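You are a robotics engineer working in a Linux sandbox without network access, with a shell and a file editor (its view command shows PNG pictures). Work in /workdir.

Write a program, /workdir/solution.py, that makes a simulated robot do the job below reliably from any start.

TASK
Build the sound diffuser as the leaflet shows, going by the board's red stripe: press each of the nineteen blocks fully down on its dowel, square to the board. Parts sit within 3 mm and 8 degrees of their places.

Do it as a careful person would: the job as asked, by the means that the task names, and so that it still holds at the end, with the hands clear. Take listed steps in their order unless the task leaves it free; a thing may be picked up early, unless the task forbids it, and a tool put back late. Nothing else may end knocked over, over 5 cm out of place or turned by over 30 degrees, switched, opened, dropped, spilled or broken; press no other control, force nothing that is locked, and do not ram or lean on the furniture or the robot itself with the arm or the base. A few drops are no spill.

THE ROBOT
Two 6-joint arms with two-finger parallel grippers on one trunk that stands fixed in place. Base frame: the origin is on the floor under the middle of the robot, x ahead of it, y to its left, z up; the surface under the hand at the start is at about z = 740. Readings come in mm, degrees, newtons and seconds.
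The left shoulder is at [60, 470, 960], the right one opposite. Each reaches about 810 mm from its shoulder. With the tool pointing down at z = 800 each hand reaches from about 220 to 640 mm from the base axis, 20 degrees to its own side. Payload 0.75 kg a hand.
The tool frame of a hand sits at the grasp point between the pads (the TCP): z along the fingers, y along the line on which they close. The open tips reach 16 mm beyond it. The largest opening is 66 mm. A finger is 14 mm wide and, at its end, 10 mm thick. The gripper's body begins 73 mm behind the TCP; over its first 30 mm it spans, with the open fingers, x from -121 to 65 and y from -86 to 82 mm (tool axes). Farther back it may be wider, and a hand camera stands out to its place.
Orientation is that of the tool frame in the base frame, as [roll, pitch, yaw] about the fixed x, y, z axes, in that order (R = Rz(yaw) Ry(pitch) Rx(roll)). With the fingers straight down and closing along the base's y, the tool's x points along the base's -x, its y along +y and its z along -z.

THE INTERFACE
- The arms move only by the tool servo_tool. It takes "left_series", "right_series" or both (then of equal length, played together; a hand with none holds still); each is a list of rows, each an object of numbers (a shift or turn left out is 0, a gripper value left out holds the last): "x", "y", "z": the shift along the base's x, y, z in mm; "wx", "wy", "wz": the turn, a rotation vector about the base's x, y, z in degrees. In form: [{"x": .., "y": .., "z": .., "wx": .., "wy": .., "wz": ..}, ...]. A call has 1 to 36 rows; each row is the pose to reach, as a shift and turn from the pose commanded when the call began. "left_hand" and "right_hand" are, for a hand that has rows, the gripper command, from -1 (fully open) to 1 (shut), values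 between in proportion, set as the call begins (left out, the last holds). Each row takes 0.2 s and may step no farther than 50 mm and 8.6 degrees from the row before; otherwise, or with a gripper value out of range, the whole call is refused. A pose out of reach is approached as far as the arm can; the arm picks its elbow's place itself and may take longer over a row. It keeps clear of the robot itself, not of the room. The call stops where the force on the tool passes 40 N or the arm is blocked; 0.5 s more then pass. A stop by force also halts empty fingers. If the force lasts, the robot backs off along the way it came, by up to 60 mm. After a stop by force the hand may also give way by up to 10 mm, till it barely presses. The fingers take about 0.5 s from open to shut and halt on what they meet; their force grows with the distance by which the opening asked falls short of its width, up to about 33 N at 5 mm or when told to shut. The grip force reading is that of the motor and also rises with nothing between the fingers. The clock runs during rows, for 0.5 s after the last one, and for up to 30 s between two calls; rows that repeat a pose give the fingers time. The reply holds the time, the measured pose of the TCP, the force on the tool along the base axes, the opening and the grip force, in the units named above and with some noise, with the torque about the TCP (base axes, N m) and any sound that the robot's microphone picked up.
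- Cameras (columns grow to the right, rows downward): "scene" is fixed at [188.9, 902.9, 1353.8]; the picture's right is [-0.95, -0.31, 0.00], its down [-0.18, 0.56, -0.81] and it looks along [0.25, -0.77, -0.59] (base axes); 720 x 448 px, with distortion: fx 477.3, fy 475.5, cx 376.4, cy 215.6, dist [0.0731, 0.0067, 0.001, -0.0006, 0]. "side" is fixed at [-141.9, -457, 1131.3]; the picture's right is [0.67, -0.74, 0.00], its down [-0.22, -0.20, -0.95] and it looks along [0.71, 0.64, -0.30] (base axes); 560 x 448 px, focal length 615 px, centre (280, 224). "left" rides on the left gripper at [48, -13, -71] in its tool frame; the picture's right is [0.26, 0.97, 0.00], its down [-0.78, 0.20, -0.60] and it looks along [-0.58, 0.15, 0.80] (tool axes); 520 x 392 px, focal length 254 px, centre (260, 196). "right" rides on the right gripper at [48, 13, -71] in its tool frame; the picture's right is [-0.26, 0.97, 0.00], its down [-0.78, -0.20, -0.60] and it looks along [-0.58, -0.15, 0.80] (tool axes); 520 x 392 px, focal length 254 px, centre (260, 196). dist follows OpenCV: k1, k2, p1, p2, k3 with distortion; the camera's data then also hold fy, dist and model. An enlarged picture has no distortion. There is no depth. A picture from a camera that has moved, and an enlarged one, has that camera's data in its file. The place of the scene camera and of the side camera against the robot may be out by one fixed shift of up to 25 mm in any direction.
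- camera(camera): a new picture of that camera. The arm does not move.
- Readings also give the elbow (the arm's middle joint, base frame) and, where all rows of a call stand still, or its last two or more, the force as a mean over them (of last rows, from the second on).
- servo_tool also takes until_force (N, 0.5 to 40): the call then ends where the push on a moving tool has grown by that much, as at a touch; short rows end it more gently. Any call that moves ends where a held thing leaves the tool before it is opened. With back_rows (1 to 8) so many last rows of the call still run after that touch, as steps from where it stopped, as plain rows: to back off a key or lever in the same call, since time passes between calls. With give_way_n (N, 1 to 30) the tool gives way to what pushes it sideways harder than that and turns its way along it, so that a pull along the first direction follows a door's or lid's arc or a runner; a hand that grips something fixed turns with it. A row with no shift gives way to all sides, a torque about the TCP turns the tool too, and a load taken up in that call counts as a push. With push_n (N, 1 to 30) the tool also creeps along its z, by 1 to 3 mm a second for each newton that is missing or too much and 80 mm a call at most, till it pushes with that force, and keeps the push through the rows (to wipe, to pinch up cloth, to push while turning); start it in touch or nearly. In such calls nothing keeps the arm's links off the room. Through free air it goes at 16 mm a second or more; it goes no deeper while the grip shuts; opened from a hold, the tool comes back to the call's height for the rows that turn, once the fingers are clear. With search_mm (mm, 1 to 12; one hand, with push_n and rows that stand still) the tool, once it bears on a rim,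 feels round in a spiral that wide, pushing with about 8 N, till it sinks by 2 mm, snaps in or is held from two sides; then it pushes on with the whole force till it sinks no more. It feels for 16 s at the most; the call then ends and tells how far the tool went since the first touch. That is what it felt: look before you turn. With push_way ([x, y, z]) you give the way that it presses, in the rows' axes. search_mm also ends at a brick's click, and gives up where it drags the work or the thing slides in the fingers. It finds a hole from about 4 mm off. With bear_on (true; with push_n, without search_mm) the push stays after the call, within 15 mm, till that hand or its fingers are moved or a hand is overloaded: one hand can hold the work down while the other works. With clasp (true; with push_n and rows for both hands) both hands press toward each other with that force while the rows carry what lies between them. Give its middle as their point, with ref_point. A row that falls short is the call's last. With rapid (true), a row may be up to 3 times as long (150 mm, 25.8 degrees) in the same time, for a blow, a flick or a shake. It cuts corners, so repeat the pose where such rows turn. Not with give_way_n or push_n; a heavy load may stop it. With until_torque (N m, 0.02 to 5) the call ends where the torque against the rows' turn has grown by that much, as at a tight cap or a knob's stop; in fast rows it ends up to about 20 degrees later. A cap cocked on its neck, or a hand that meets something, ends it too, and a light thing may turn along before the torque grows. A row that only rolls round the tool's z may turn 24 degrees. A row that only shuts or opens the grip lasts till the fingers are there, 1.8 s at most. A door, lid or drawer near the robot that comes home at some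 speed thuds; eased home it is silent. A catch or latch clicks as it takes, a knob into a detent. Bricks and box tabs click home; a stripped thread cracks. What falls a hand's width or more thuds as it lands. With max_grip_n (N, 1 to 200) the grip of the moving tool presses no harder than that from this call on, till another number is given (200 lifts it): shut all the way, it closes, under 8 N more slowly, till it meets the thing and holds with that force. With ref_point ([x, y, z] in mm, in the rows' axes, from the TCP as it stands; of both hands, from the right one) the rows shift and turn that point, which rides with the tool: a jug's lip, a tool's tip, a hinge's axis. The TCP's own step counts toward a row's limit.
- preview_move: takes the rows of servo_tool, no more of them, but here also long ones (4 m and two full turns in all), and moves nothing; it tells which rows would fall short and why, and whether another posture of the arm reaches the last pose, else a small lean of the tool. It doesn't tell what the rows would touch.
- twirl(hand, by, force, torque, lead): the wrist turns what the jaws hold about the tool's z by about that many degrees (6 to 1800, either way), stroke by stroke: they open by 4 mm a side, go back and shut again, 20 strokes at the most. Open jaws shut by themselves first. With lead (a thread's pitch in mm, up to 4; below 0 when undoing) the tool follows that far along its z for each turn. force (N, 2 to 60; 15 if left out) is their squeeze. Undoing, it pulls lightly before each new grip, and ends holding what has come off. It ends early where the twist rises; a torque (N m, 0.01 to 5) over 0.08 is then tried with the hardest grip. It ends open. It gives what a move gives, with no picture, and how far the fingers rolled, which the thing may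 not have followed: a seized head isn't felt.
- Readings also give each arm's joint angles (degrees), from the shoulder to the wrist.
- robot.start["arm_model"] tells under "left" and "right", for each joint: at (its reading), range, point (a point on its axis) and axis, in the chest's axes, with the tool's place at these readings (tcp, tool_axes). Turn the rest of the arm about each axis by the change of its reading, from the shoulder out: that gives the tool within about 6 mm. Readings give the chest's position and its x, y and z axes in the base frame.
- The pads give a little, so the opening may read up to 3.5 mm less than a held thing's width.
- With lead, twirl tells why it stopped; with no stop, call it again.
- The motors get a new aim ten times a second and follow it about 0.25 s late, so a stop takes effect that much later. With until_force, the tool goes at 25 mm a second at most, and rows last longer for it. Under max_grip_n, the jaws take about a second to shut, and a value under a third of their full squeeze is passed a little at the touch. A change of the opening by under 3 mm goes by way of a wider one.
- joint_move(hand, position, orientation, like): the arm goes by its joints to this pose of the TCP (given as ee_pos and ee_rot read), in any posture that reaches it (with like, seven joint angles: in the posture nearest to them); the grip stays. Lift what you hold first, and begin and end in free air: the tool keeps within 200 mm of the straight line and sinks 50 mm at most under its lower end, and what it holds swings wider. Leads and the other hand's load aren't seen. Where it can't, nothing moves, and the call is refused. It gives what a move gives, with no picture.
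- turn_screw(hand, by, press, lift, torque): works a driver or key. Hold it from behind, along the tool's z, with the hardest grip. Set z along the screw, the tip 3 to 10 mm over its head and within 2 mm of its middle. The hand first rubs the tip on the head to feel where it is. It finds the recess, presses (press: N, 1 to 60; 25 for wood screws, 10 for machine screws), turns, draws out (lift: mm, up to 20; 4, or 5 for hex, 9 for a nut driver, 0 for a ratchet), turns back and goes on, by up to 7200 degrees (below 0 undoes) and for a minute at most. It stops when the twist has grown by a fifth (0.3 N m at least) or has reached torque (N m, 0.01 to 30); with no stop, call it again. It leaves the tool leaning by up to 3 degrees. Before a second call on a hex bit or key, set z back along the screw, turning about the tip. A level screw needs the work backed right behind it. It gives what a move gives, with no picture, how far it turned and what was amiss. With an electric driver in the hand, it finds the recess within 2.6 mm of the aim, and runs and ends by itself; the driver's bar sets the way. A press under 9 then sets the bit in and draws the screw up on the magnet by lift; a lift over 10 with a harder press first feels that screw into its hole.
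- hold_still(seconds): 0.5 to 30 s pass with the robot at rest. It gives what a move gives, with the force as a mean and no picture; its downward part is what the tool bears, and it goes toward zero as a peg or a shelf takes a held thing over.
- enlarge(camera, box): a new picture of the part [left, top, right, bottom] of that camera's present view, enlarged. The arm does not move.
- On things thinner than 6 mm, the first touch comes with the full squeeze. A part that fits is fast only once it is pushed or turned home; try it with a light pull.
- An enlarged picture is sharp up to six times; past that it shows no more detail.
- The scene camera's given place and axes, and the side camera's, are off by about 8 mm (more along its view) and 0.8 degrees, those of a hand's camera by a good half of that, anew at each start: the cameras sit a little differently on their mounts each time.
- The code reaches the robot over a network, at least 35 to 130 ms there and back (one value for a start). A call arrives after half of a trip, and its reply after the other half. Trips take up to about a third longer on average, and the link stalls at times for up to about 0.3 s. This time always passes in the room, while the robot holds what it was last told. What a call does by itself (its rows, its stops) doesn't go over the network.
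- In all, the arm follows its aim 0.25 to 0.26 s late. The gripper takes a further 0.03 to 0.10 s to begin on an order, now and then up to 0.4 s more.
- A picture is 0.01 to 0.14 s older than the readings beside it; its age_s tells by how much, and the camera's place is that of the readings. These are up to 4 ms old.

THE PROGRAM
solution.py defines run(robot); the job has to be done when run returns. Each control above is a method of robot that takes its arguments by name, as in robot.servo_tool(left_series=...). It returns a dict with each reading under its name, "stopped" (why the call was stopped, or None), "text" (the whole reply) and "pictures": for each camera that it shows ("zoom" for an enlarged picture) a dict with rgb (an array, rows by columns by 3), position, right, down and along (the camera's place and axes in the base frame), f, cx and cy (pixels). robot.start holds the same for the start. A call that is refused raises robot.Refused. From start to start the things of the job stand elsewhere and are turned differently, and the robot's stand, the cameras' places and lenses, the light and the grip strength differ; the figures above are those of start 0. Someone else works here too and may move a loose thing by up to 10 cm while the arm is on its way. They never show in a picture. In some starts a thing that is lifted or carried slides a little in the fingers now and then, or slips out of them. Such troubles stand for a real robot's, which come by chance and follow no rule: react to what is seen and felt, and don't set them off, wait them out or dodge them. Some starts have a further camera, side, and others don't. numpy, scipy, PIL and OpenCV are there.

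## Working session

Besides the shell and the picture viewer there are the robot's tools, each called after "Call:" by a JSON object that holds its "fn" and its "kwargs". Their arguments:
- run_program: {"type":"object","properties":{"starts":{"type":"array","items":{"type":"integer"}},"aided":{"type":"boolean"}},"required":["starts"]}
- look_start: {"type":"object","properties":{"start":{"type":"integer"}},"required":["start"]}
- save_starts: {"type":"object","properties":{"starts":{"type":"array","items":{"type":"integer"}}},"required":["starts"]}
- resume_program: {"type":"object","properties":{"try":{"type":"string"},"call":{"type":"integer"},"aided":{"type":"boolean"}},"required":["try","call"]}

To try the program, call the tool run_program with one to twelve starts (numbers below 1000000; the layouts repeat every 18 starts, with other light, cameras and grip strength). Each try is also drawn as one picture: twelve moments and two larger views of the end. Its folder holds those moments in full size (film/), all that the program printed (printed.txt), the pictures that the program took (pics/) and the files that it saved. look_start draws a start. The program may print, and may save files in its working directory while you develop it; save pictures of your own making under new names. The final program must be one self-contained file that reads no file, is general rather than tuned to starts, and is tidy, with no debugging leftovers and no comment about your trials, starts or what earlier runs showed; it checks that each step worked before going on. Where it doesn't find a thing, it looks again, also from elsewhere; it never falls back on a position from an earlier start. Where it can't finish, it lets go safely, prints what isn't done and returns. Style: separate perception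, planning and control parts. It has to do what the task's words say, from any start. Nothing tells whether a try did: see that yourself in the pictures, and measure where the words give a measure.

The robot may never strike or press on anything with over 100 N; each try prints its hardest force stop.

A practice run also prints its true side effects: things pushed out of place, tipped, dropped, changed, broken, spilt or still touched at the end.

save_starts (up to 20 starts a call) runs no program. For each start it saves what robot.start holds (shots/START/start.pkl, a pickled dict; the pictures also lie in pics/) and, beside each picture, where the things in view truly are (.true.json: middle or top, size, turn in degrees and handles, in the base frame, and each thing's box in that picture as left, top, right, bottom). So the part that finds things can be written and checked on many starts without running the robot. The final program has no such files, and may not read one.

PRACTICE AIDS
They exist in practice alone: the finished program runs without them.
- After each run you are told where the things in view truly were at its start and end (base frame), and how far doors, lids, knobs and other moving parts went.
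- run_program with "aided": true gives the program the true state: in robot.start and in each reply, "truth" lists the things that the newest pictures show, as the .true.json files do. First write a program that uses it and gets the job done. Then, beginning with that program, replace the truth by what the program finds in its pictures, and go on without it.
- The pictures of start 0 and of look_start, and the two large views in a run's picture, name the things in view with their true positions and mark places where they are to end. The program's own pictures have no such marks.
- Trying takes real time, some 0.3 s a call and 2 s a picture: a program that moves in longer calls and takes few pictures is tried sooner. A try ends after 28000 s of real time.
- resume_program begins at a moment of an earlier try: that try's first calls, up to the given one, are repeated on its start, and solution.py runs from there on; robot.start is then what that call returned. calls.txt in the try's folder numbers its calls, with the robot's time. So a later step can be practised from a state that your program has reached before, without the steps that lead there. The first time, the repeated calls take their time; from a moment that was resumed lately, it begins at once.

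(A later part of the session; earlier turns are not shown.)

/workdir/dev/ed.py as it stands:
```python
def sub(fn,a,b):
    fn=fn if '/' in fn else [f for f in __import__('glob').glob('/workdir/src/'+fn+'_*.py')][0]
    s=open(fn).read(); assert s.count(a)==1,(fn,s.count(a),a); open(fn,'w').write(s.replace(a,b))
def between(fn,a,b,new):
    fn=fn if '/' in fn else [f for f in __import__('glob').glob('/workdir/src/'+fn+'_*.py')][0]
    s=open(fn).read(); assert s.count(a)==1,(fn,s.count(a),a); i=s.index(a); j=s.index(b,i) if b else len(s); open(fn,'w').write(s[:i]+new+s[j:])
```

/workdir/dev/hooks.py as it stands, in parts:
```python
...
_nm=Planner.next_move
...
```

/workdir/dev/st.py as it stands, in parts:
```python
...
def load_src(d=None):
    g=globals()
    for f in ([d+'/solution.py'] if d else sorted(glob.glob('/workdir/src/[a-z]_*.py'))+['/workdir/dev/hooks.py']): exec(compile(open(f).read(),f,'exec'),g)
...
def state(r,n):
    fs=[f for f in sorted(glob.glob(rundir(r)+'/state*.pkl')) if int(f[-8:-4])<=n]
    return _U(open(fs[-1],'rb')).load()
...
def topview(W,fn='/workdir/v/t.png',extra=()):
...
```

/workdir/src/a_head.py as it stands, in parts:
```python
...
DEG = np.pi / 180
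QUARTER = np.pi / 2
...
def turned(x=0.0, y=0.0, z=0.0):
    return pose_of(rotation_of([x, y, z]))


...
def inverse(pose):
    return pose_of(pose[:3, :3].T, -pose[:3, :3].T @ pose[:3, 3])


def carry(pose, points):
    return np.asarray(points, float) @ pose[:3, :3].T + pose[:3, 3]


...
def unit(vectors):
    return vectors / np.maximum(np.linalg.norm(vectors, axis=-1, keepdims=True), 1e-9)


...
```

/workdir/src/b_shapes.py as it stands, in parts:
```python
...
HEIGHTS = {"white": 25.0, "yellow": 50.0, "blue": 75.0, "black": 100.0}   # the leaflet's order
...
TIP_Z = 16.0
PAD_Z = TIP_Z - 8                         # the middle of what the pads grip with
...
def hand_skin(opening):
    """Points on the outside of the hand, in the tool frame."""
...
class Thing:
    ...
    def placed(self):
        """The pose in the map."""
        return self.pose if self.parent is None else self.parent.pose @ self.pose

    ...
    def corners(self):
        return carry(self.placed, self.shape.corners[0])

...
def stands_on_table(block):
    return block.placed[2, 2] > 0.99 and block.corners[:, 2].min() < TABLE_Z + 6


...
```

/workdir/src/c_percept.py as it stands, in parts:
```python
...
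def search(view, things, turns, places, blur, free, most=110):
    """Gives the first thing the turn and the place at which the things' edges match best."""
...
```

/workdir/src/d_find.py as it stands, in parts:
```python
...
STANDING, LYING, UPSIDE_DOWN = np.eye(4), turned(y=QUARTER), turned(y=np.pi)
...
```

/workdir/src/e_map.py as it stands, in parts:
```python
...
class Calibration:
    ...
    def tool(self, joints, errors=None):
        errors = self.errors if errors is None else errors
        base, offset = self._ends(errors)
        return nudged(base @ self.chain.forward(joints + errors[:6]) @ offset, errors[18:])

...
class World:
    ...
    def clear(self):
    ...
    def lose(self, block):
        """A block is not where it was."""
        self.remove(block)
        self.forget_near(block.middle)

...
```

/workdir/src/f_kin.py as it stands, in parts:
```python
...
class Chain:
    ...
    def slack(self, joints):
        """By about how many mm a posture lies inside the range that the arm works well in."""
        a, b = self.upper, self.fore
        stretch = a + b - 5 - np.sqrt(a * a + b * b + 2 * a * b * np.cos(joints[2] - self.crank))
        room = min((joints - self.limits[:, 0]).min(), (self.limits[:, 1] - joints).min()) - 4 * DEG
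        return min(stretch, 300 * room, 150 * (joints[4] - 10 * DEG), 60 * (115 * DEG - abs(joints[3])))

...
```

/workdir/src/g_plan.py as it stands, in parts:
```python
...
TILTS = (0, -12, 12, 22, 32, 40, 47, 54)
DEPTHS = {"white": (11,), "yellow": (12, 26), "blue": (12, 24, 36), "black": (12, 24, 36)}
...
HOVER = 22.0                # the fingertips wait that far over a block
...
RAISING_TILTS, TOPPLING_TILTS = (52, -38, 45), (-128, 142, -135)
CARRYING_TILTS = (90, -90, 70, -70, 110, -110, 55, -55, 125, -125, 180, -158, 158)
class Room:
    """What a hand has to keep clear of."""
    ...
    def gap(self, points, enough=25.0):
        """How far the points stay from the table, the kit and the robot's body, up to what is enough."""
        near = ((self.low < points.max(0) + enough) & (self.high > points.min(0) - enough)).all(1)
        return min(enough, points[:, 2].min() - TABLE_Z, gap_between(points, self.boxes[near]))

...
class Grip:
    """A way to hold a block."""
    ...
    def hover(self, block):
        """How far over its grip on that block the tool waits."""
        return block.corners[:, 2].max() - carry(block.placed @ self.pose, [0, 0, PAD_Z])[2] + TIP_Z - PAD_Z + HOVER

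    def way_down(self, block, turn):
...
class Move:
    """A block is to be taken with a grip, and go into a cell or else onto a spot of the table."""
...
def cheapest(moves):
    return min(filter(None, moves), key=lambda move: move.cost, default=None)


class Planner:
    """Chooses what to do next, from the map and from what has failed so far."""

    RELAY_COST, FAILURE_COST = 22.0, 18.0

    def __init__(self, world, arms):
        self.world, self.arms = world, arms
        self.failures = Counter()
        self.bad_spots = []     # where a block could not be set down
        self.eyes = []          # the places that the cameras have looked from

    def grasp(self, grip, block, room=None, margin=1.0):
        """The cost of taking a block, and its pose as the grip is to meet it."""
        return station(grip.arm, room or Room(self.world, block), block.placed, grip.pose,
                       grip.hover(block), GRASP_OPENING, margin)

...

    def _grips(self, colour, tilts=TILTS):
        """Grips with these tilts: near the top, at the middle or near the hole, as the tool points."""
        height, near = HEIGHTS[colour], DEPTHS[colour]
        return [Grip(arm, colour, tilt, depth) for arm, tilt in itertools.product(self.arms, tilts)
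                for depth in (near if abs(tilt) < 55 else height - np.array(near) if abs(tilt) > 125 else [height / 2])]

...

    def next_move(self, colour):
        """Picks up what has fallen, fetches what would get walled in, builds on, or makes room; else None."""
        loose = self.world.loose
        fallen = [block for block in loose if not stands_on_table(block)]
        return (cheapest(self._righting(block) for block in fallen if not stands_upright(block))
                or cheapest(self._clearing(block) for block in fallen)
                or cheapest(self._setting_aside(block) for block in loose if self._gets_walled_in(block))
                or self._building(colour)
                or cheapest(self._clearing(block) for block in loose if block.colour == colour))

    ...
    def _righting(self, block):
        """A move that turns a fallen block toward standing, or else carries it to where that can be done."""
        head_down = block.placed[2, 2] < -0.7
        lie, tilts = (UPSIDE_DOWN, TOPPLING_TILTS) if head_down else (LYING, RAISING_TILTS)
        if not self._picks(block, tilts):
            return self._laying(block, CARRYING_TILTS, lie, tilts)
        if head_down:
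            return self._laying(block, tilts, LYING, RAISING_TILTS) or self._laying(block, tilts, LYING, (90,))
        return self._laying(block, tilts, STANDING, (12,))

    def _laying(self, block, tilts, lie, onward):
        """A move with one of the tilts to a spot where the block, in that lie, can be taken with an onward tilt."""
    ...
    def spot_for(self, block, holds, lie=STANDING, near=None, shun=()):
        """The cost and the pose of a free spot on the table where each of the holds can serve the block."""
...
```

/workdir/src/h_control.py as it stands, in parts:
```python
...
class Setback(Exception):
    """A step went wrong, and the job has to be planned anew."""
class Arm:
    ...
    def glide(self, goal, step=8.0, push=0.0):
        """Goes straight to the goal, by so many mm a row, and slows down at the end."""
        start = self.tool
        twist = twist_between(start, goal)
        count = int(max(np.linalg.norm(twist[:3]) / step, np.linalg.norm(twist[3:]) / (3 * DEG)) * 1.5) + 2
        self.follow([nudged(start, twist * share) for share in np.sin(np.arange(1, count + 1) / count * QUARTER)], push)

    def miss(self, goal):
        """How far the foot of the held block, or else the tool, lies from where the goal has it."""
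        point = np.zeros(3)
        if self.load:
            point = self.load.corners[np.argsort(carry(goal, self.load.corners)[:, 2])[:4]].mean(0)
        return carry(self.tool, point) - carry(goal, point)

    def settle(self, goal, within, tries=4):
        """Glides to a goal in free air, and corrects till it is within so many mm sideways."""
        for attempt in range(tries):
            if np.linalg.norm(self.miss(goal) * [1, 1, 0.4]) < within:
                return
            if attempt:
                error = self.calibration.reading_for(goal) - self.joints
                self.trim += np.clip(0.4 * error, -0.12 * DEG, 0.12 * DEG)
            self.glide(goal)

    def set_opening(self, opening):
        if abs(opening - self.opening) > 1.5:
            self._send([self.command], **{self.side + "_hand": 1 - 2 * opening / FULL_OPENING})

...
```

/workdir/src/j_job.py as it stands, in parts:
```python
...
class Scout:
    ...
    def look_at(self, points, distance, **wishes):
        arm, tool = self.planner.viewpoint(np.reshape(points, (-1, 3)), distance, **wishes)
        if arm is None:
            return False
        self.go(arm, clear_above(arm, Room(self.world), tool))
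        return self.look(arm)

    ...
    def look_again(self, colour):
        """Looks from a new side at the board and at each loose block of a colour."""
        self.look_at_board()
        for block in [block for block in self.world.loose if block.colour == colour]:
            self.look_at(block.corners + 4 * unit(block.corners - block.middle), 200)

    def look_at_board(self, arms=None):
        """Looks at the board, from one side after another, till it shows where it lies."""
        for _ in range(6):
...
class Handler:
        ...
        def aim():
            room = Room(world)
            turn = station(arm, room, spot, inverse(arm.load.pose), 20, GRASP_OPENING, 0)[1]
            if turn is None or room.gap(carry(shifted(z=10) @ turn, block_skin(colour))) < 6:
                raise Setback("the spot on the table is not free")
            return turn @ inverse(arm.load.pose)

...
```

```bash
cd /workdir; cat > dev/t23.py <<'E'
exec(open('/workdir/dev/st.py').read());load_src()
for r,n in (('019_start106',378),):
    sc=state(r,n);W=sc.world;P=sc.planner;P.failures.clear()
    for b in W.loose:
        if not stands_on_table(b):
            print(r,b.colour,'\n',b.placed,'\n',inverse(W.board.pose)@b.placed,W.seated.keys());room=Room(W,b);H=HEIGHTS[b.colour];out=[]
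            for arm,tilt,d,shy,q in itertools.product(P.arms,range(-170,181,10),sorted({11,H/2,H-11}),(0,5,10),range(4)):
                g=Grip(arm,b.colour,tilt,d,shy);tool=b.placed@turned(z=q*QUARTER)@g.pose
                if tool[2,2]<-0.4: out.append((arm.side[0],tilt,d,shy,q,round(room.gap(carry(tool,hand_skin(44))),1),int(arm.slack(tool)),int(np.arccos(-tool[2,2])/DEG)))
            print(sorted([o for o in out if o[6]>0],key=lambda o:-o[5])[:14],len(out))
            topview(W)
E
python3 dev/t23.py; ls runs/019_start106/film | tail -3; ls runs/019_start106/look* | tail -3
```

```text
019_start106 yellow 
 [[ -0.5    0.25  -0.83 511.33]
 [ -0.74   0.38   0.55 174.26]
 [  0.45   0.89  -0.   780.87]
 [  0.     0.     0.     1.  ]] 
 [[ 0.77 -0.39 -0.5  -9.57]
 [-0.45  0.22 -0.87 -7.96]
 [ 0.45  0.89 -0.   41.16]
 [ 0.    0.    0.    1.  ]] dict_keys([(-1, 2), (2, 0), (0, 1), (1, -2), (-2, -1), (2, 2), (1, 0), (-1, 1), (-2, -2)])
[('l', -90, 11, 10, 1, -0.8, 63, 26), ('l', -80, 11, 0, 1, -0.8, 78, 28), ('l', 80, 11, 0, 3, -0.8, 81, 28), ('l', 90, 11, 10, 3, -0.8, 68, 26), ('l', -90, 11, 0, 1, -1.1, 64, 26), ('l', -80, 11, 10, 1, -1.1, 79, 28), ('l', -70, 11, 10, 1, -1.1, 67, 33), ('l', 70, 11, 10, 3, -1.1, 69, 33), ('l', 80, 11, 10, 3, -1.1, 81, 28), ('l', 90, 11, 0, 3, -1.1, 69, 26), ('l', -80, 11, 5, 1, -1.2, 79, 28), ('l', 80, 11, 5, 3, -1.2, 81, 28), ('l', -90, 11, 5, 1, -2.1, 64, 26), ('l', 90, 11, 5, 3, -2.1, 69, 26)] 648
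09_703s.png
10_873s.png
11_1035s.png
runs/019_start106/look0374_083.jpg
runs/019_start106/look0376_084.jpg
runs/019_start106/look0378_085.jpg
```

```bash
cd /workdir; python3 - <<'E'
import re,glob,numpy as np
o=[]
for f in glob.glob('runs/013*/printed.txt')+glob.glob('runs/019*/printed.txt')+glob.glob('runs/018*/printed.txt'):
    for l in open(f):
        m=re.search(r'glide z(\S+)  \[([^\]]*)\]',l)
        if m:
            v=np.array(m.group(2).split(),float);o.append((np.linalg.norm(v[:3]),f[5:17],l.strip()[:120]))
d=np.array([x[0] for x in o]);print(len(d),np.percentile(d,[50,90,99,99.9]))
for x in sorted(o,reverse=True):
    if x[0]>6 and x[1]!='019_start100': print(x[1],x[2])
E
```

```text
2702 [ 1.25999994  4.33357975 33.90021924 55.33735757]
013_start11/ [226 564s]   glide z780.2  [-2.39  0.41  8.95 -0.31  0.32 23.17] [-4.3 -8.7  0.8]
013_start16/ [522 1117s]   glide z921.2  [-2.54  1.01 -8.6   0.32  0.6   0.08] [ 6.1 -4.5  1.1] snap
013_start7/p [386 852s]   glide z836.4  [-2.98  2.11 -7.4   0.6   0.83  0.12] [ 1.2 -2.   0.3] snap
013_start15/ [452 1235s]   glide z811.3  [ 0.77 -1.1   7.08 -0.57 -0.19  0.12] [-4.5  2.5  9.9] snap
013_start15/ [356 1009s]   glide z795.2  [ 0.31 -1.73  6.95 -0.1  -0.38 -0.18] [-4.8  3.9 20.4] snap
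013_start4/p [267 600s]   glide z811.9  [ 1.99 -1.07  6.74 -0.49 -0.53  0.02] [-9.3  6.7 13.2] snap
013_start15/ [633 1605s]   glide z837.1  [ 1.02 -1.27  6.84 -0.56 -0.33  0.13] [ 3.4 -2.5 12.9] snap
013_start15/ [594 1551s]   glide z837.2  [ 1.2  -1.42  6.77 -0.45 -0.38  0.17] [ 3.1 -1.  11.8] snap
013_start16/ [418 907s]   glide z810.4  [ 1.26 -0.4   6.84 -0.3  -0.52  0.05] [-7.7  4.1 10.2] snap
013_start15/ [597 1555s]   glide z837.2  [ 2.09 -0.86  6.58 -0.45 -0.48  0.19] [ 6.1 -3.8 13.3] snap
019_start101 [77 193s]   glide z785.6  [ 2.18 -0.35  6.57 -0.22 -0.73 -0.02] [-2.3  1.7 15.3]
013_start15/ [604 1563s]   glide z837.2  [ 1.66 -0.7   6.56 -0.45 -0.38 -0.03] [ 4.6 -2.1 12.7] snap
019_start105 [52 137s]   glide z786.7  [ 1.27 -1.87  6.38 -0.72 -0.5  -0.32] [-12.1  14.    6.3]
013_start16/ [426 917s]   glide z810.4  [ 0.48 -0.3   6.68 -0.17 -0.36  0.38] [-12.3   6.3  10.7] snap
013_start16/ [179 417s]   glide z794.1  [ 0.42 -2.58  6.11 -0.22 -0.62 -0.24] [-13.9  10.6   8.4] snap
013_start4/p [194 480s]   glide z811.1  [ 2.18 -1.45  6.08 -0.46 -0.47 -0.03] [ 3.3 -1.5 13.1] snap
013_start8/p [399 886s]   glide z813.0  [ 2.05 -0.34  6.25 -0.27 -0.44  0.13] [-1.2  1.8  9.9] snap
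013_start15/ [708 1780s]   glide z836.5  [ 0.59 -0.59  6.45 -0.55 -0.3   0.05] [-0.2  1.3 14.7] snap
013_start4/p [345 791s]   glide z824.3  [ 0.49 -0.37  6.39 -0.12 -0.2   0.05] [-6.3  4.3  8.2] snap
013_start8/p [288 638s]   glide z798.3  [ 1.62 -1.41  6.   -0.33 -0.7  -0.2 ] [-3.6  2.3 12.2] snap
013_start4/p [212 503s]   glide z811.1  [ 0.84 -0.9   6.22 -0.37 -0.51  0.35] [ 2.1 -1.1 12.5] snap
013_start8/p [282 630s]   glide z798.3  [ 0.53 -2.2   5.9  -0.34 -0.59 -0.3 ] [-5.9  3.6 13.2] snap
019_start104 [506 1313s]   glide z798.4  [-3.38  1.98 -4.89  0.49  0.47 -0.09] [-10.5   8.9   1.8] L
013_start4/p [187 470s]   glide z811.1  [ 1.48 -1.06  5.95 -0.55 -0.67 -0.02] [-4.9  3.6  8.2] snap
013_start4/p [192 477s]   glide z811.1  [ 1.49 -0.23  6.01 -0.25 -0.38 -0.02] [-0.4  0.8 11.3] snap
013_start8/p [639 1401s]   glide z837.0  [ 1.04 -0.89  6.04 -0.24 -0.69  0.08] [ 1.7 -1.2 13.1] snap
019_start102 [192 514s]   glide z797.0  [ 0.82 -1.36  5.86 -0.4  -0.44  0.15] [ 1.2 -1.4 12.6]
013_start15/ [182 639s]   glide z785.6  [-0.07  1.17  5.94  0.32 -0.12  0.17] [-2.8 -3.5 10.1]
013_start4/p [262 594s]   glide z811.9  [ 0.49 -0.67  5.98 -0.39 -0.23  0.03] [-0.6  0.5 11.2] snap
019_start105 [42 125s]   glide z786.7  [ 0.96 -0.84  5.9  -0.62 -0.32 -0.03] [ 11.6 -15.2   0.1]
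019_start102 [185 505s]   glide z797.0  [ 1.19 -0.72  5.85 -0.1  -0.46 -0.14] [-10.9   7.6   9.8]
013_start7/p [499 1113s]   glide z835.9  [ 0.82 -0.46  5.93 -0.24 -0.33  0.04] [ 5.  -2.2 11.8] snap
```

```bash
cd /workdir; python3 - <<'E'
exec(open('/workdir/dev/ed.py').read())
sub('g','''        return block.corners[:, 2].max() - carry(block.placed @ self.pose, [0, 0, PAD_Z])[2] + TIP_Z - PAD_Z + HOVER
''','''        aim = carry(block.placed @ self.pose, [0, 0, PAD_Z + self.shy])
        return block.corners[:, 2].max() - aim[2] + TIP_Z - PAD_Z - self.shy / 2 + HOVER
''')
sub('g',"    RELAY_COST, FAILURE_COST = 22.0, 18.0\n","    RELAY_COST, FAILURE_COST, MOST_FAILURES = 22.0, 18.0, 3\n")
between('g','    def _grips(self, colour, tilts=TILTS):','    def next_move','''    def _grips(self, colour, tilts=TILTS, shy=0.0):
        """Grips with these tilts: near the top, at the middle or near the hole, as the tool points."""
        height, near = HEIGHTS[colour], DEPTHS[colour]
        return [Grip(arm, colour, tilt, depth, shy) for arm, tilt in itertools.product(self.arms, tilts)
                for depth in (near if abs(tilt) < 55 else height - np.array(near) if abs(tilt) > 125 else [height / 2])]

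    def _options(self, grips, target, cost_of):
        """Those of the grips that can serve a block or a cell, with their costs, the cheapest first."""
        failures = {grip: self.failures[target, grip.arm, grip.tilt] for grip in grips}
        costs = {grip: cost_of(grip)[0] + self.FAILURE_COST * count
                 for grip, count in failures.items() if count < self.MOST_FAILURES}
        return {grip: costs[grip] for grip in sorted(costs, key=costs.get) if costs[grip] < np.inf}

    def _picks(self, block, tilts=TILTS, room=None):
        """The grips that can take a block. A fallen one may be taken with the very tips, if need be."""
        room = room or Room(self.world, block)
        for shy in (0,) if stands_on_table(block) else (0, 5, 10):
            options = self._options(self._grips(block.colour, tilts, shy), block,
                                    lambda grip: self.grasp(grip, block, room))
            if options:
                break
        return options

''')
between('g','''        if not self._picks(block, tilts):
            return self._laying(block, CARRYING_TILTS, lie, tilts)
''','        if head_down:\n','''        cost = min(self._picks(block, tilts).values(), default=np.inf)
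        carrying = cost > self.RELAY_COST and self._laying(block, CARRYING_TILTS, lie, tilts)
        if carrying and 2 * carrying.cost + self.RELAY_COST < cost:
            return carrying
''')
sub('g','''        """A move that turns a fallen block toward standing, or else carries it to where that can be done."""''',
'''        """A move that turns a fallen block toward standing, or carries it to where that is easier."""''')
sub('h','''            self.glide(goal)

    def set_opening''','''            self.glide(goal)
            if np.linalg.norm(self.miss(goal)) > 10:
                raise Setback(f"something is in the {self.side} hand's way")

    def set_opening''')
sub('j','''        for block in [block for block in self.world.loose if block.colour == colour]:
            self.look_at(block.corners + 4 * unit(block.corners - block.middle), 200)
''','''        for block in [block for block in self.world.loose if block.colour == colour]:
            if block in self.world.loose and not stands_on_table(block):
                self.world.lose(block)
            self.look_at(block.corners + 4 * unit(block.corners - block.middle), 200)
''')
sub('j','''        """Looks from a new side at the board and at each loose block of a colour."""''','''        """Looks from a new side at the board and at each loose block of a colour; fallen ones are found afresh."""''')
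E
cat > dev/t22.py <<'E'
exec(open('/workdir/dev/st.py').read());load_src()
for r,n,c in (('019_start105',203,'white'),('019_start106',378,'yellow'),('019_start102',563,'blue'),('019_start100',9999,'white')):
    sc=state(r,n);W=sc.world;P=sc.planner;P.failures.clear();t=time.time()
    m=_nm(P,c);print(r,m and (m.cost,m.block.middle,m.grip.arm.side,m.grip.tilt,m.grip.depth,m.grip.shy,m.spot[:3,2:].T),time.time()-t)
E
sed -i '1s/$/;import time/' dev/t22.py; python3 dev/t22.py
```

```text
019_start105 (np.float64(21.89358106285563), array([321.2 ,  62.12, 770.73]), 'left', 0, 11, 10, array([[  0. ,   0. ,   1. ],
       [270. , 210. , 752.5]])) 1.2295501232147217
019_start106 None 0.9369373321533203
019_start102 None 0.9506914615631104
019_start100 (np.float64(61.929238792919705), array([ 409.71, -210.63,  757.05]), 'right', 52, 11, 0, array([[   0. ,    0. ,    1. ],
       [ 530. , -110. ,  752.5]])) 1.9547479152679443
```

```bash
cd /workdir; cat > dev/t23.py <<'E'
exec(open('/workdir/dev/st.py').read());load_src()
sc=state('019_start100',9999);W=sc.world;P=sc.planner;P.failures.clear()
b=[b for b in W.loose if not stands_on_table(b)][0]
f=lambda d:[(g.arm.side[0],g.tilt,g.depth,g.shy,int(x)) for g,x in d.items()]
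print(f(P._picks(b,RAISING_TILTS)));print(f(P._picks(b,CARRYING_TILTS)))
m=P._laying(b,CARRYING_TILTS,LYING,RAISING_TILTS);print(m.cost,m.grip.tilt,m.spot)
topview(W)
E
python3 dev/t23.py
```

```text
[('r', 52, 11, 0, 46), ('r', -38, 11, 0, 49), ('r', 45, 11, 0, 51)]
[('r', 125, 12.5, 0, 9), ('r', -110, 12.5, 0, 39), ('r', 110, 12.5, 0, 41), ('r', -90, 12.5, 0, 43), ('r', 90, 12.5, 0, 43), ('r', 70, 12.5, 0, 44), ('r', 55, 12.5, 0, 46), ('r', -70, 12.5, 0, 46), ('r', -55, 12.5, 0, 48)]
37.311438833133636 125 [[   0.     0.8    0.6  410. ]
 [  -0.     0.6   -0.8 -210. ]
 [  -1.     0.     0.   757. ]
 [   0.     0.     0.     1. ]]
```

View /workdir/v/t.png

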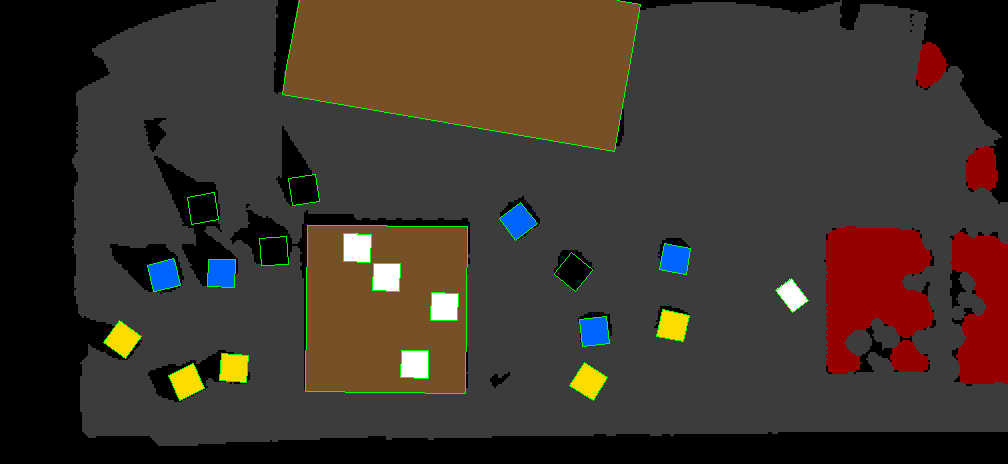

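```bash
cd /workdir; python3 - <<'E'
exec(open('/workdir/dev/ed.py').read())
between('g','        for (first, cost), tilt in itertools.product(list(self._picks(block, tilts)','    def _clearing','''        best = None
        for (first, cost), tilt, arm in itertools.product(list(self._picks(block, tilts).items())[:3], onward[:2], self.arms):
            if best and best.cost < cost + 12:
                break
            second = min((grip for grip in self._grips(block.colour, [tilt]) if grip.arm is arm), key=lambda grip: grip.depth)
            extra, spot = self.spot_for(block, [(grip.arm, grip.pose) for grip in (first, second)], lie, block.middle)
            if spot is not None:
                best = cheapest([best, Move(cost + extra, block, first, spot=spot)])
        return best

''')
E
python3 dev/t22.py; sed -i '$d' dev/t23.py; python3 dev/t23.py
```

```text
019_start105 (np.float64(21.89358106285563), array([321.2 ,  62.12, 770.73]), 'left', 0, 11, 10, array([[  0. ,   0. ,   1. ],
       [270. , 210. , 752.5]])) 0.9172258377075195
019_start106 None 0.7039566040039062
019_start102 None 0.6421399116516113
019_start100 (np.float64(61.929238792919705), array([ 409.71, -210.63,  757.05]), 'right', 52, 11, 0, array([[   0. ,    0. ,    1. ],
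       [ 530. , -110. ,  752.5]])) 4.010254144668579
[('r', 52, 11, 0, 46), ('r', -38, 11, 0, 49), ('r', 45, 11, 0, 51)]
[('r', 125, 12.5, 0, 9), ('r', -110, 12.5, 0, 39), ('r', 110, 12.5, 0, 41), ('r', -90, 12.5, 0, 43), ('r', 90, 12.5, 0, 43), ('r', 70, 12.5, 0, 44), ('r', 55, 12.5, 0, 46), ('r', -70, 12.5, 0, 46), ('r', -55, 12.5, 0, 48)]
25.84227676748225 125 [[   0.      0.55    0.83  300.  ]
 [  -0.      0.83   -0.55 -110.  ]
 [  -1.      0.      0.    757.  ]
 [   0.      0.      0.      1.  ]]
```

```bash
cd /workdir; python3 - <<'E'
exec(open('/workdir/dev/ed.py').read())
sub('g','if carrying and 2 * carrying.cost + self.RELAY_COST < cost:','if carrying and carrying.cost + 15 < cost:')
E
python3 dev/t22.py; cat src/c_percept*
```

```text
019_start105 (np.float64(21.89358106285563), array([321.2 ,  62.12, 770.73]), 'left', 0, 11, 10, array([[  0. ,   0. ,   1. ],
       [270. , 210. , 752.5]])) 0.8489601612091064
019_start106 None 0.7102775573730469
019_start102 None 0.6423370838165283
019_start100 (np.float64(25.84227676748225), array([ 409.71, -210.63,  757.05]), 'right', 125, 12.5, 0, array([[   0.83,   -0.55,    0.  ],
       [ 300.  , -110.  ,  757.  ]])) 2.4928665161132812


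# ======================================================================================
# Perception: pictures, and fitting shapes to their edges
# ======================================================================================

EDGE_CONTRAST = 0.06
EDGE_BINS = 12
NO_SOLIDS = np.zeros((0, 6, 4))


def sample(image, pixels, method=cv2.INTER_LINEAR):
    """The image's values at an array of (column, row) places; zero outside."""
    flat = np.clip(pixels, -1e4, 1e4).reshape(-1, 2).astype(np.float32)
    width = 1024
    grid = np.zeros((len(flat) // width + 1, width, 2), np.float32)
    grid.reshape(-1, 2)[:len(flat)] = flat
    values = cv2.remap(image, grid, None, method).reshape(-1, *image.shape[2:])
    return values[:len(flat)].reshape(pixels.shape[:-1] + image.shape[2:])


def saturated(contrast):
    contrast = np.maximum(contrast, 0)
    return contrast ** 2 / (contrast ** 2 + EDGE_CONTRAST ** 2)


def disc(radius):
    return cv2.getStructuringElement(cv2.MORPH_ELLIPSE, (2 * radius + 1,) * 2)


class View:
    """A picture, with its camera's pose as reported and as now believed."""

    def __init__(self, picture):
        self.picture = picture
        self.rgb = picture["rgb"][..., :3].astype(np.float32)
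        self.f = picture["f"]
        self.centre = np.array([picture["cx"], picture["cy"]]) - 0.5
        self.size = np.array(self.rgb.shape[1::-1])
        axes = np.c_[picture["right"], picture["down"], picture["along"]]
        self.reported = pose_of(Rotation.from_matrix(axes).as_matrix(), picture["position"])
        self.pose = self.reported
        self.riders = NO_SOLIDS      # solids that ride with the camera, in its own frame
        self.grey = None             # the table's colour as this camera sees it
        self.smooth = cv2.GaussianBlur(self.rgb, (0, 0), 0.7)
        self.slopes = [cv2.Scharr(self.smooth, cv2.CV_32F, 1 - k, k) / 32 for k in (0, 1)]
        self.level = cv2.GaussianBlur(self.rgb.max(2), (0, 0), 4.0) + 25
        self._edge_maps = {}

    @property
    def eye(self):
        return self.pose[:3, 3]

    def of_mask(self, mask):
        """The same view with nothing but a mask in its picture."""
        view = View(dict(self.picture, rgb=np.dstack([mask * 200] * 3)))
        view.pose, view.riders = self.pose, self.riders
        return view

    def project(self, points):
        local = (points - self.eye) @ self.pose[:3, :3]
        return local[..., :2] / np.maximum(local[..., 2:], 1.0) * self.f + self.centre

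    def point_at(self, pixel, height):
        """The point at that height which the pixel shows."""
        ray = self.pose[:3, :3] @ np.r_[(pixel - self.centre) / self.f, 1]
        return self.eye + ray * (height - self.eye[2]) / min(ray[2], -0.05)

    def inside(self, pixels, border=3):
        return ((pixels > border) & (pixels < self.size - 1 - border)).all(-1)

    def across(self, points, tangents):
        """The pixels of edge points, and the unit steps across the edges there."""
        pixels = self.project(points)
        along = unit(self.project(points + 0.1 * tangents) - pixels)
        return pixels, along[..., ::-1] * [1, -1]

    def overlooks(self, thing):
        """Is the camera high enough over a thing to tell whether it is there?"""
        return unit(self.eye - thing.middle)[2] > 0.4

    def shows(self, points, things=()):
        """Which points lie in the picture with nothing in front of them."""
        solids = np.concatenate([carry_planes(self.pose, self.riders)] + [t.solids for t in things])
        hidden = blocked(self.eye, points + 3 * unit(self.eye - points), solids, 0.0).any(1)
        return self.inside(self.project(points)) & ~hidden

    def add_riders(self, solids):
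        self.riders = np.concatenate([self.riders, solids])
        self.__dict__.pop("past_riders", None)

    @cached_property
    def past_riders(self):
        """A mask of the pixels that the fingers and their load leave free."""
        grid = np.stack(np.meshgrid(*[np.arange(0, n, 4) + 1.5 for n in self.size]), -1)
        rays = np.c_[(grid.reshape(-1, 2) - self.centre) / self.f, np.ones(grid.size // 2)] * 400
        free = ~blocked(np.zeros(3), rays, self.riders, 1.5).any(1).reshape(grid.shape[:2])
        return cv2.resize(free.astype(np.float32), tuple(map(int, self.size)))

    def past(self, things):
        """A mask of the pixels that neither the riders nor these things cover."""
        mask = self.past_riders.copy()
        for thing in things:
            pixels = self.project(thing.corners)
            if np.abs(pixels).max() < 3000:
                cv2.fillConvexPoly(mask, cv2.convexHull(np.round(pixels).astype(np.int32)), 0.0)
        return mask

    @cached_property
    def colours(self):
        """A mask for each colour of the kit, and one for the bare table."""
        tint = cv2.GaussianBlur(self.smooth, (0, 0), 0.8) / self.grey.astype(np.float32)
        red, green, blue = np.maximum(tint, 0.02).transpose(2, 0, 1)
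        light, green, blue = tint.max(2), green / red, blue / red
        around = self._local_light(light, (blue > 0.8) & (blue < 1.2) & (light > 0.62) & (self.past_riders > 0.9))
        masks = {
            "white": (light > 1.15 * around) & (blue > 0.78) & (blue < 0.99),
            "yellow": (blue < 0.43) & (green > 0.58) & (light > 0.35),
            "blue": (blue > 1.4) & (light > 0.25),
            "black": (light < 0.68) & (blue > 0.72) & (blue < 1.35),
            "red": (green < 0.52) & (light > 0.45),
            "brown": (blue > 0.38) & (blue < 0.7) & (green > 0.6) & (green < 0.82),
            "table": (light > 0.55) & (light < 1.4) & (blue > 0.91) & (blue < 1.12) & (green > 0.94),
        }
        return {name: mask.astype(np.float32) for name, mask in masks.items()}

    def _local_light(self, light, greyish):
        """The middling brightness of what is greyish within some two blocks' width of each pixel."""
        width = int(90 * self.f / max(self.eye[2] - TABLE_Z - 25, 80)) // 8 * 2 + 1
        levels = np.arange(0.6, 2.2, 0.05)
        light, greyish = light[::4, ::4], greyish[::4, ::4].astype(np.float32)
        half = cv2.blur(greyish, (width, width)) / 2
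        above = sum(cv2.blur(greyish * (light > level), (width, width)) > half for level in levels)
        return cv2.resize(np.float32(0.575 + 0.05 * above), tuple(map(int, self.size)))

    def edge_maps(self, blur):
        """For each direction, how strong an edge lies at or near each pixel."""
        if blur not in self._edge_maps:
            dx, dy = self.slopes
            xx, xy, yy = [(a * b).sum(2) for a, b in ((dx, dx), (dx, dy), (dy, dy))]
            maps = []
            for angle in np.arange(EDGE_BINS) * np.pi / EDGE_BINS:
                c, s = float(np.cos(angle)), float(np.sin(angle))
                normal = np.maximum(c * c * xx + 2 * c * s * xy + s * s * yy, 0)
                other = np.maximum(xx + yy - normal, 0)
                strength = saturated((np.sqrt(normal) - 1.5 * np.sqrt(other)) / self.level)
                maps.append(cv2.GaussianBlur(cv2.dilate(strength, disc(blur)), (0, 0), 0.6 * blur))
            self._edge_maps[blur] = np.array(maps)
        return self._edge_maps[blur]

    def edge_strength(self, pixels, normals, blur):
        bins = np.round(np.arctan2(normals[..., 1], normals[..., 0]) / np.pi * EDGE_BINS).astype(int)
        at = np.clip(np.round(pixels), 0, self.size - 1).astype(int)
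        return self.edge_maps(blur)[bins % EDGE_BINS, at[..., 1], at[..., 0]]

    def edge_peaks(self, pixels, normals, reach):
        """Along each normal: the offsets of the picture's edges, and their strengths."""
        steps = np.arange(-reach - 0.5, reach + 0.6, 0.5)
        line = pixels[:, None] + normals[:, None] * steps[None, :, None]
        dx, dy = [sample(slope, line, cv2.INTER_CUBIC) for slope in self.slopes]
        nx, ny = normals[:, 0, None, None], normals[:, 1, None, None]
        slope = np.linalg.norm(dx * nx + dy * ny, axis=2)
        skew = np.linalg.norm(dy * nx - dx * ny, axis=2)
        before, here, after = slope[:, :-2], slope[:, 1:-1], slope[:, 2:]
        peak = (here >= before) & (here > after)
        fine = (after - before) / np.maximum(2 * (2 * here - before - after), 1e-6)
        contrast = (here - 1.5 * skew[:, 1:-1]) / sample(self.level, line[:, 1:-1]).clip(25)
        return steps[1:-1] + 0.5 * np.clip(fine, -1, 1), np.where(peak, contrast, 0.0)


@dataclass
class Edges:
    """The edge points of some things that a view should show."""
    thing: np.ndarray       # for each point, the index of its thing
    local: np.ndarray
    tangents: np.ndarray

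    def in_map(self, things):
        poses = np.array([thing.placed for thing in things])[self.thing]
        turn = poses[:, :3, :3]
        return (np.einsum("nij,nj->ni", turn, self.local) + poses[:, :3, 3],
                np.einsum("nij,nj->ni", turn, self.tangents))


def facing_edges(view, thing):
    """Which of a thing's edge points face the camera and stand clear of its other edges."""
    shape, pose = thing.shape, thing.placed
    facing = np.einsum("nfk,nk->nf", shape.normals, carry(inverse(pose), view.eye) - shape.points) > 0
    points = carry(pose, shape.points)
    pixels, normals = view.across(points, shape.tangents @ pose[:3, :3].T)
    opposite = view.project(points[:, None] + shape.spans @ pose[:3, :3].T)
    narrow = np.abs(np.einsum("nfk,nk->nf", opposite - pixels[:, None], normals)) < 3.0
    crowded = (narrow & shape.spans.any(2)).any(1) & facing.all(1)
    return facing.any(1) & ~crowded


def visible_edges(view, things, others=(), framed=True):
    """Unless framed, neither the picture's border nor the riders hide anything."""
    solids = [thing.solids for thing in (*things, *others)]
    first = np.cumsum([0] + [len(group) for group in solids])
    solids = np.concatenate(solids + [carry_planes(view.pose, view.riders)] * framed)
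    index, local, tangents = [], [], []
    for k, thing in enumerate(things):
        points = carry(thing.placed, thing.shape.points)
        chosen = np.flatnonzero(facing_edges(view, thing) & (view.inside(view.project(points)) | (not framed)))
        near = points[chosen] + 2.5 * unit(view.eye - points[chosen])
        hidden = blocked(view.eye, near, solids, 0.6)
        hidden[np.arange(len(chosen)), first[k] + thing.shape.owner[chosen]] = False
        chosen = chosen[~hidden.any(1)]
        index.append(np.full(len(chosen), k))
        local.append(thing.shape.points[chosen])
        tangents.append(thing.shape.tangents[chosen])
    return Edges(*map(np.concatenate, (index, local, tangents)))


def pixel_gradients(view, points, normals):
    """How far each pixel moves along its normal as its point moves in the map."""
    local = (points - view.eye) @ view.pose[:3, :3]
    depth = np.maximum(local[:, 2:], 1.0)
    inward = -(normals * local[:, :2]).sum(1, keepdims=True) / depth
    return (np.c_[normals, inward] * view.f / depth) @ view.pose[:3, :3].T


def twist_columns(gradients, points, origin):
    return np.c_[gradients, np.cross(points - origin, gradients)]


def edge_jacobian(view, things, edges, points, normals):
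    gradients = pixel_gradients(view, points, normals)
    matrix = np.zeros((len(points), 6 + 6 * len(things)))
    matrix[:, :6] = -twist_columns(gradients, points, view.eye)
    for k, thing in enumerate(things):
        mine = edges.thing == k
        columns = twist_columns(gradients[mine], points[mine], thing.middle)
        if thing.parent is not None:
            columns = columns @ np.kron(np.eye(2), thing.parent.pose[:3, :3])
            if thing.parent in things:
                p = things.index(thing.parent)
                matrix[mine, 6 * p + 6:6 * p + 12] = twist_columns(
                    gradients[mine], points[mine], thing.parent.middle)
        matrix[mine, 6 * k + 6:6 * k + 12] = columns
    return matrix


@dataclass
class Fit:
    """How well a fit came out: for each thing, the edge points sought and the share that was found."""
    sought: dict
    found: dict
    step: np.ndarray            # the camera's twist from its prior pose, then each thing's
    covariance: np.ndarray

    def count(self, *things):
        return sum(self.sought.get(thing, 0) for thing in things)

    def share(self, *things):
        return sum(self.found.get(thing, 0) * self.count(thing) for thing in things) / max(self.count(*things), 1)


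def refine(view, things, covariance, others=(), reaches=(7, 4, 2), priors=None):
    """Moves the camera and the things, as far as the covariance allows, till their edges match."""
    def from_priors():
        poses = [view.pose] + [thing.pose for thing in things]
        return np.concatenate([twist_between(prior, now) for prior, now in zip(priors, poses)])

    priors = priors or [view.pose] + [thing.pose for thing in things]
    firmness = np.linalg.inv(covariance)
    for reach in reaches:
        edges = visible_edges(view, things, others)
        start, normals = view.across(*edges.in_map(things))
        offsets, contrasts = view.edge_peaks(start, normals, reach)
        appeal = saturated(contrasts) * np.sqrt(np.clip(contrasts, 0, 0.25))
        rows = np.arange(len(start))
        for width in np.geomspace(reach * 0.7, max(reach * 0.3, 0.7), 4):
            points, _ = edges.in_map(things)
            gaps = offsets - ((view.project(points) - start) * normals).sum(1)[:, None]
            best = (appeal * np.exp(-0.5 * (gaps / width) ** 2)).argmax(1)
            gap, strength = gaps[rows, best], saturated(contrasts[rows, best])
            weight = np.sqrt(strength) / (1 + (gap / width) ** 2) / (0.7 * width)
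            matrix = edge_jacobian(view, things, edges, points, normals) * weight[:, None]
            normal = matrix.T @ matrix + firmness
            step = np.linalg.solve(normal, matrix.T @ (gap * weight) - firmness @ from_priors())
            view.pose = nudged(view.pose, step[:6])
            for thing, twist in zip(things, step[6:].reshape(-1, 6)):
                thing.adjust(twist)
    hits = (np.abs(gap) < 1.0) * np.minimum(2 * strength, 1)
    shares = {}
    for k, thing in enumerate(things):
        mine = edges.thing == k
        faint = (thing.colour == "white") & (points[mine, 2] < thing.middle[2] + 11)    # its sides are as grey as the table
        shares[thing] = np.average(hits[mine], weights=1 - 0.7 * faint) if mine.any() else 0.0
    return Fit(dict(zip(things, np.bincount(edges.thing, minlength=len(things)))), shares,
               from_priors(), np.linalg.inv(normal))


def refine_one(view, thing, sigma, others=(), reaches=(5, 3, 2), camera_sigma=spread()):
    return refine(view, [thing], np.diag(np.r_[camera_sigma, sigma] ** 2), others, reaches)


def best_shift(view, things, reach, blur):
    """The shift in pixels that lays the things best on their edges and colours, and its score."""
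    edges = visible_edges(view, things)
    if len(edges.thing) == 0:
        return np.zeros(2), 0.0
    pixels, normals = view.across(*edges.in_map(things))
    thinning = len(pixels) // 300 + 1
    steps = np.arange(-(reach // blur), reach // blur + 1) * blur
    shifts = np.stack(np.meshgrid(steps, steps), -1).reshape(-1, 1, 2)
    scores = view.edge_strength(pixels[::thinning] + shifts, normals[::thinning], blur).mean(1)
    faces = [(thing.colour, face_points(thing)[0]) for thing in things if thing.colour]
    matches = [sample(view.colours[colour], view.project(face[::3]) + shifts).mean(1)
               for colour, face in faces if view.shows(face, things).mean() > 0.7]
    scores += np.sum(matches, 0) / (len(matches) + 4)
    scores *= 1 - 0.1 * (shifts[:, 0] ** 2).sum(1) / reach ** 2
    return shifts[scores.argmax(), 0], scores.max()


def aim_camera(view, things, doubt):
    """Turns the believed camera, by up to so many degrees, till the known things match."""
    start, tries = view.pose, []
    blur = 2 if doubt < 4 else 3
    for roll in np.arange(-(doubt // 2), doubt // 2 + 1) * 1.5 * DEG:
        view.pose = start @ turned(z=roll)
        shift, score = best_shift(view, things, int(doubt * DEG * view.f), blur)
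        tries.append((score - 0.1 * abs(roll), view.pose @ turned(x=shift[1] / view.f, y=-shift[0] / view.f)))
    view.pose = max(tries, key=lambda entry: entry[0])[1]


def search(view, things, turns, places, blur, free, most=110):
    """Gives the first thing the turn and the place at which the things' edges match best."""
    root, middle, best = things[0], places.mean(0), (0.0, things[0].pose)
    for turn in turns:
        root.pose = shifted(*middle) @ turn
        points, tangents = visible_edges(view, things, framed=False).in_map(things)
        thinning = len(points) // most + 1
        pixels, normals = view.across(points[::thinning] + (places - middle)[:, None], tangents[::thinning])
        seen = sample(free, pixels) > 0.5
        scores = (view.edge_strength(pixels, normals, blur) * seen).sum(1)
        scores /= np.maximum(seen.sum(1), 0.6 * seen.shape[1] + 1)
        if scores.max() > best[0]:
            best = scores.max(), shifted(*places[scores.argmax()]) @ turn
    score, root.pose = best
    return score


def fit_fingers(view, nominal, outline):
    """Moves the camera in the tool frame till the fingers' outline matches; gives the share that does."""
    points, tangents, _ = outline
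    firmness = np.diag(spread(5, 5, 0.4, 0.4) ** -2)
    for reach in (6, 4, 3, 2, 2):
        pixels, normals = view.across(points, tangents)
        offsets, contrasts = view.edge_peaks(pixels, normals, reach)
        gap, contrast = offsets[np.arange(len(points)), contrasts.argmax(1)], contrasts.max(1)
        weight = (contrast > 0.12) * view.inside(pixels) / (1 + (3 * gap / reach) ** 2) / (0.4 * reach)
        matrix = -twist_columns(pixel_gradients(view, points, normals), points, view.eye) * weight[:, None]
        pull = firmness @ twist_between(view.pose, nominal)
        view.pose = nudged(view.pose, np.linalg.solve(matrix.T @ matrix + firmness, matrix.T @ (gap * weight) + pull))
    return float(((contrast > 0.12) & (np.abs(gap) < 1.2)).mean())


def calibrate_mount(pictures, nominal, opening):
    """The camera's true pose in the tool frame, and its merit.

    In the mean of pictures from several places, the fingers alone stay sharp.
    """
    view = View(dict(pictures[0], rgb=np.mean([picture["rgb"] for picture in pictures], 0)))
    points, tangents, inward = outline = finger_outline(opening)
    view.pose = nominal
    shifts = np.array([s for s in itertools.product(np.arange(-15, 15.1, 1.5), repeat=3) if np.linalg.norm(s) < 17])
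    brightness = cv2.GaussianBlur(np.clip(view.rgb.max(2), 30, 70), (0, 0), 1.5)
    outer, inner = [sample(brightness, view.project(points + way * inward - shifts[:, None])) for way in (-1.2, 1.2)]
    scores = (outer - inner).mean(1) / 40 + view.edge_strength(
        *view.across(points - shifts[:, None], tangents), 3).mean(1)
    tries = []
    for _ in range(8):
        shift = shifts[scores.argmax()]
        scores[np.linalg.norm(shifts - shift, axis=1) < 4] = -np.inf
        view.pose = shifted(*shift) @ nominal
        tries.append((fit_fingers(view, nominal, outline), view.pose))
    merit, mount = max(tries, key=lambda entry: entry[0])
    return mount, merit
```

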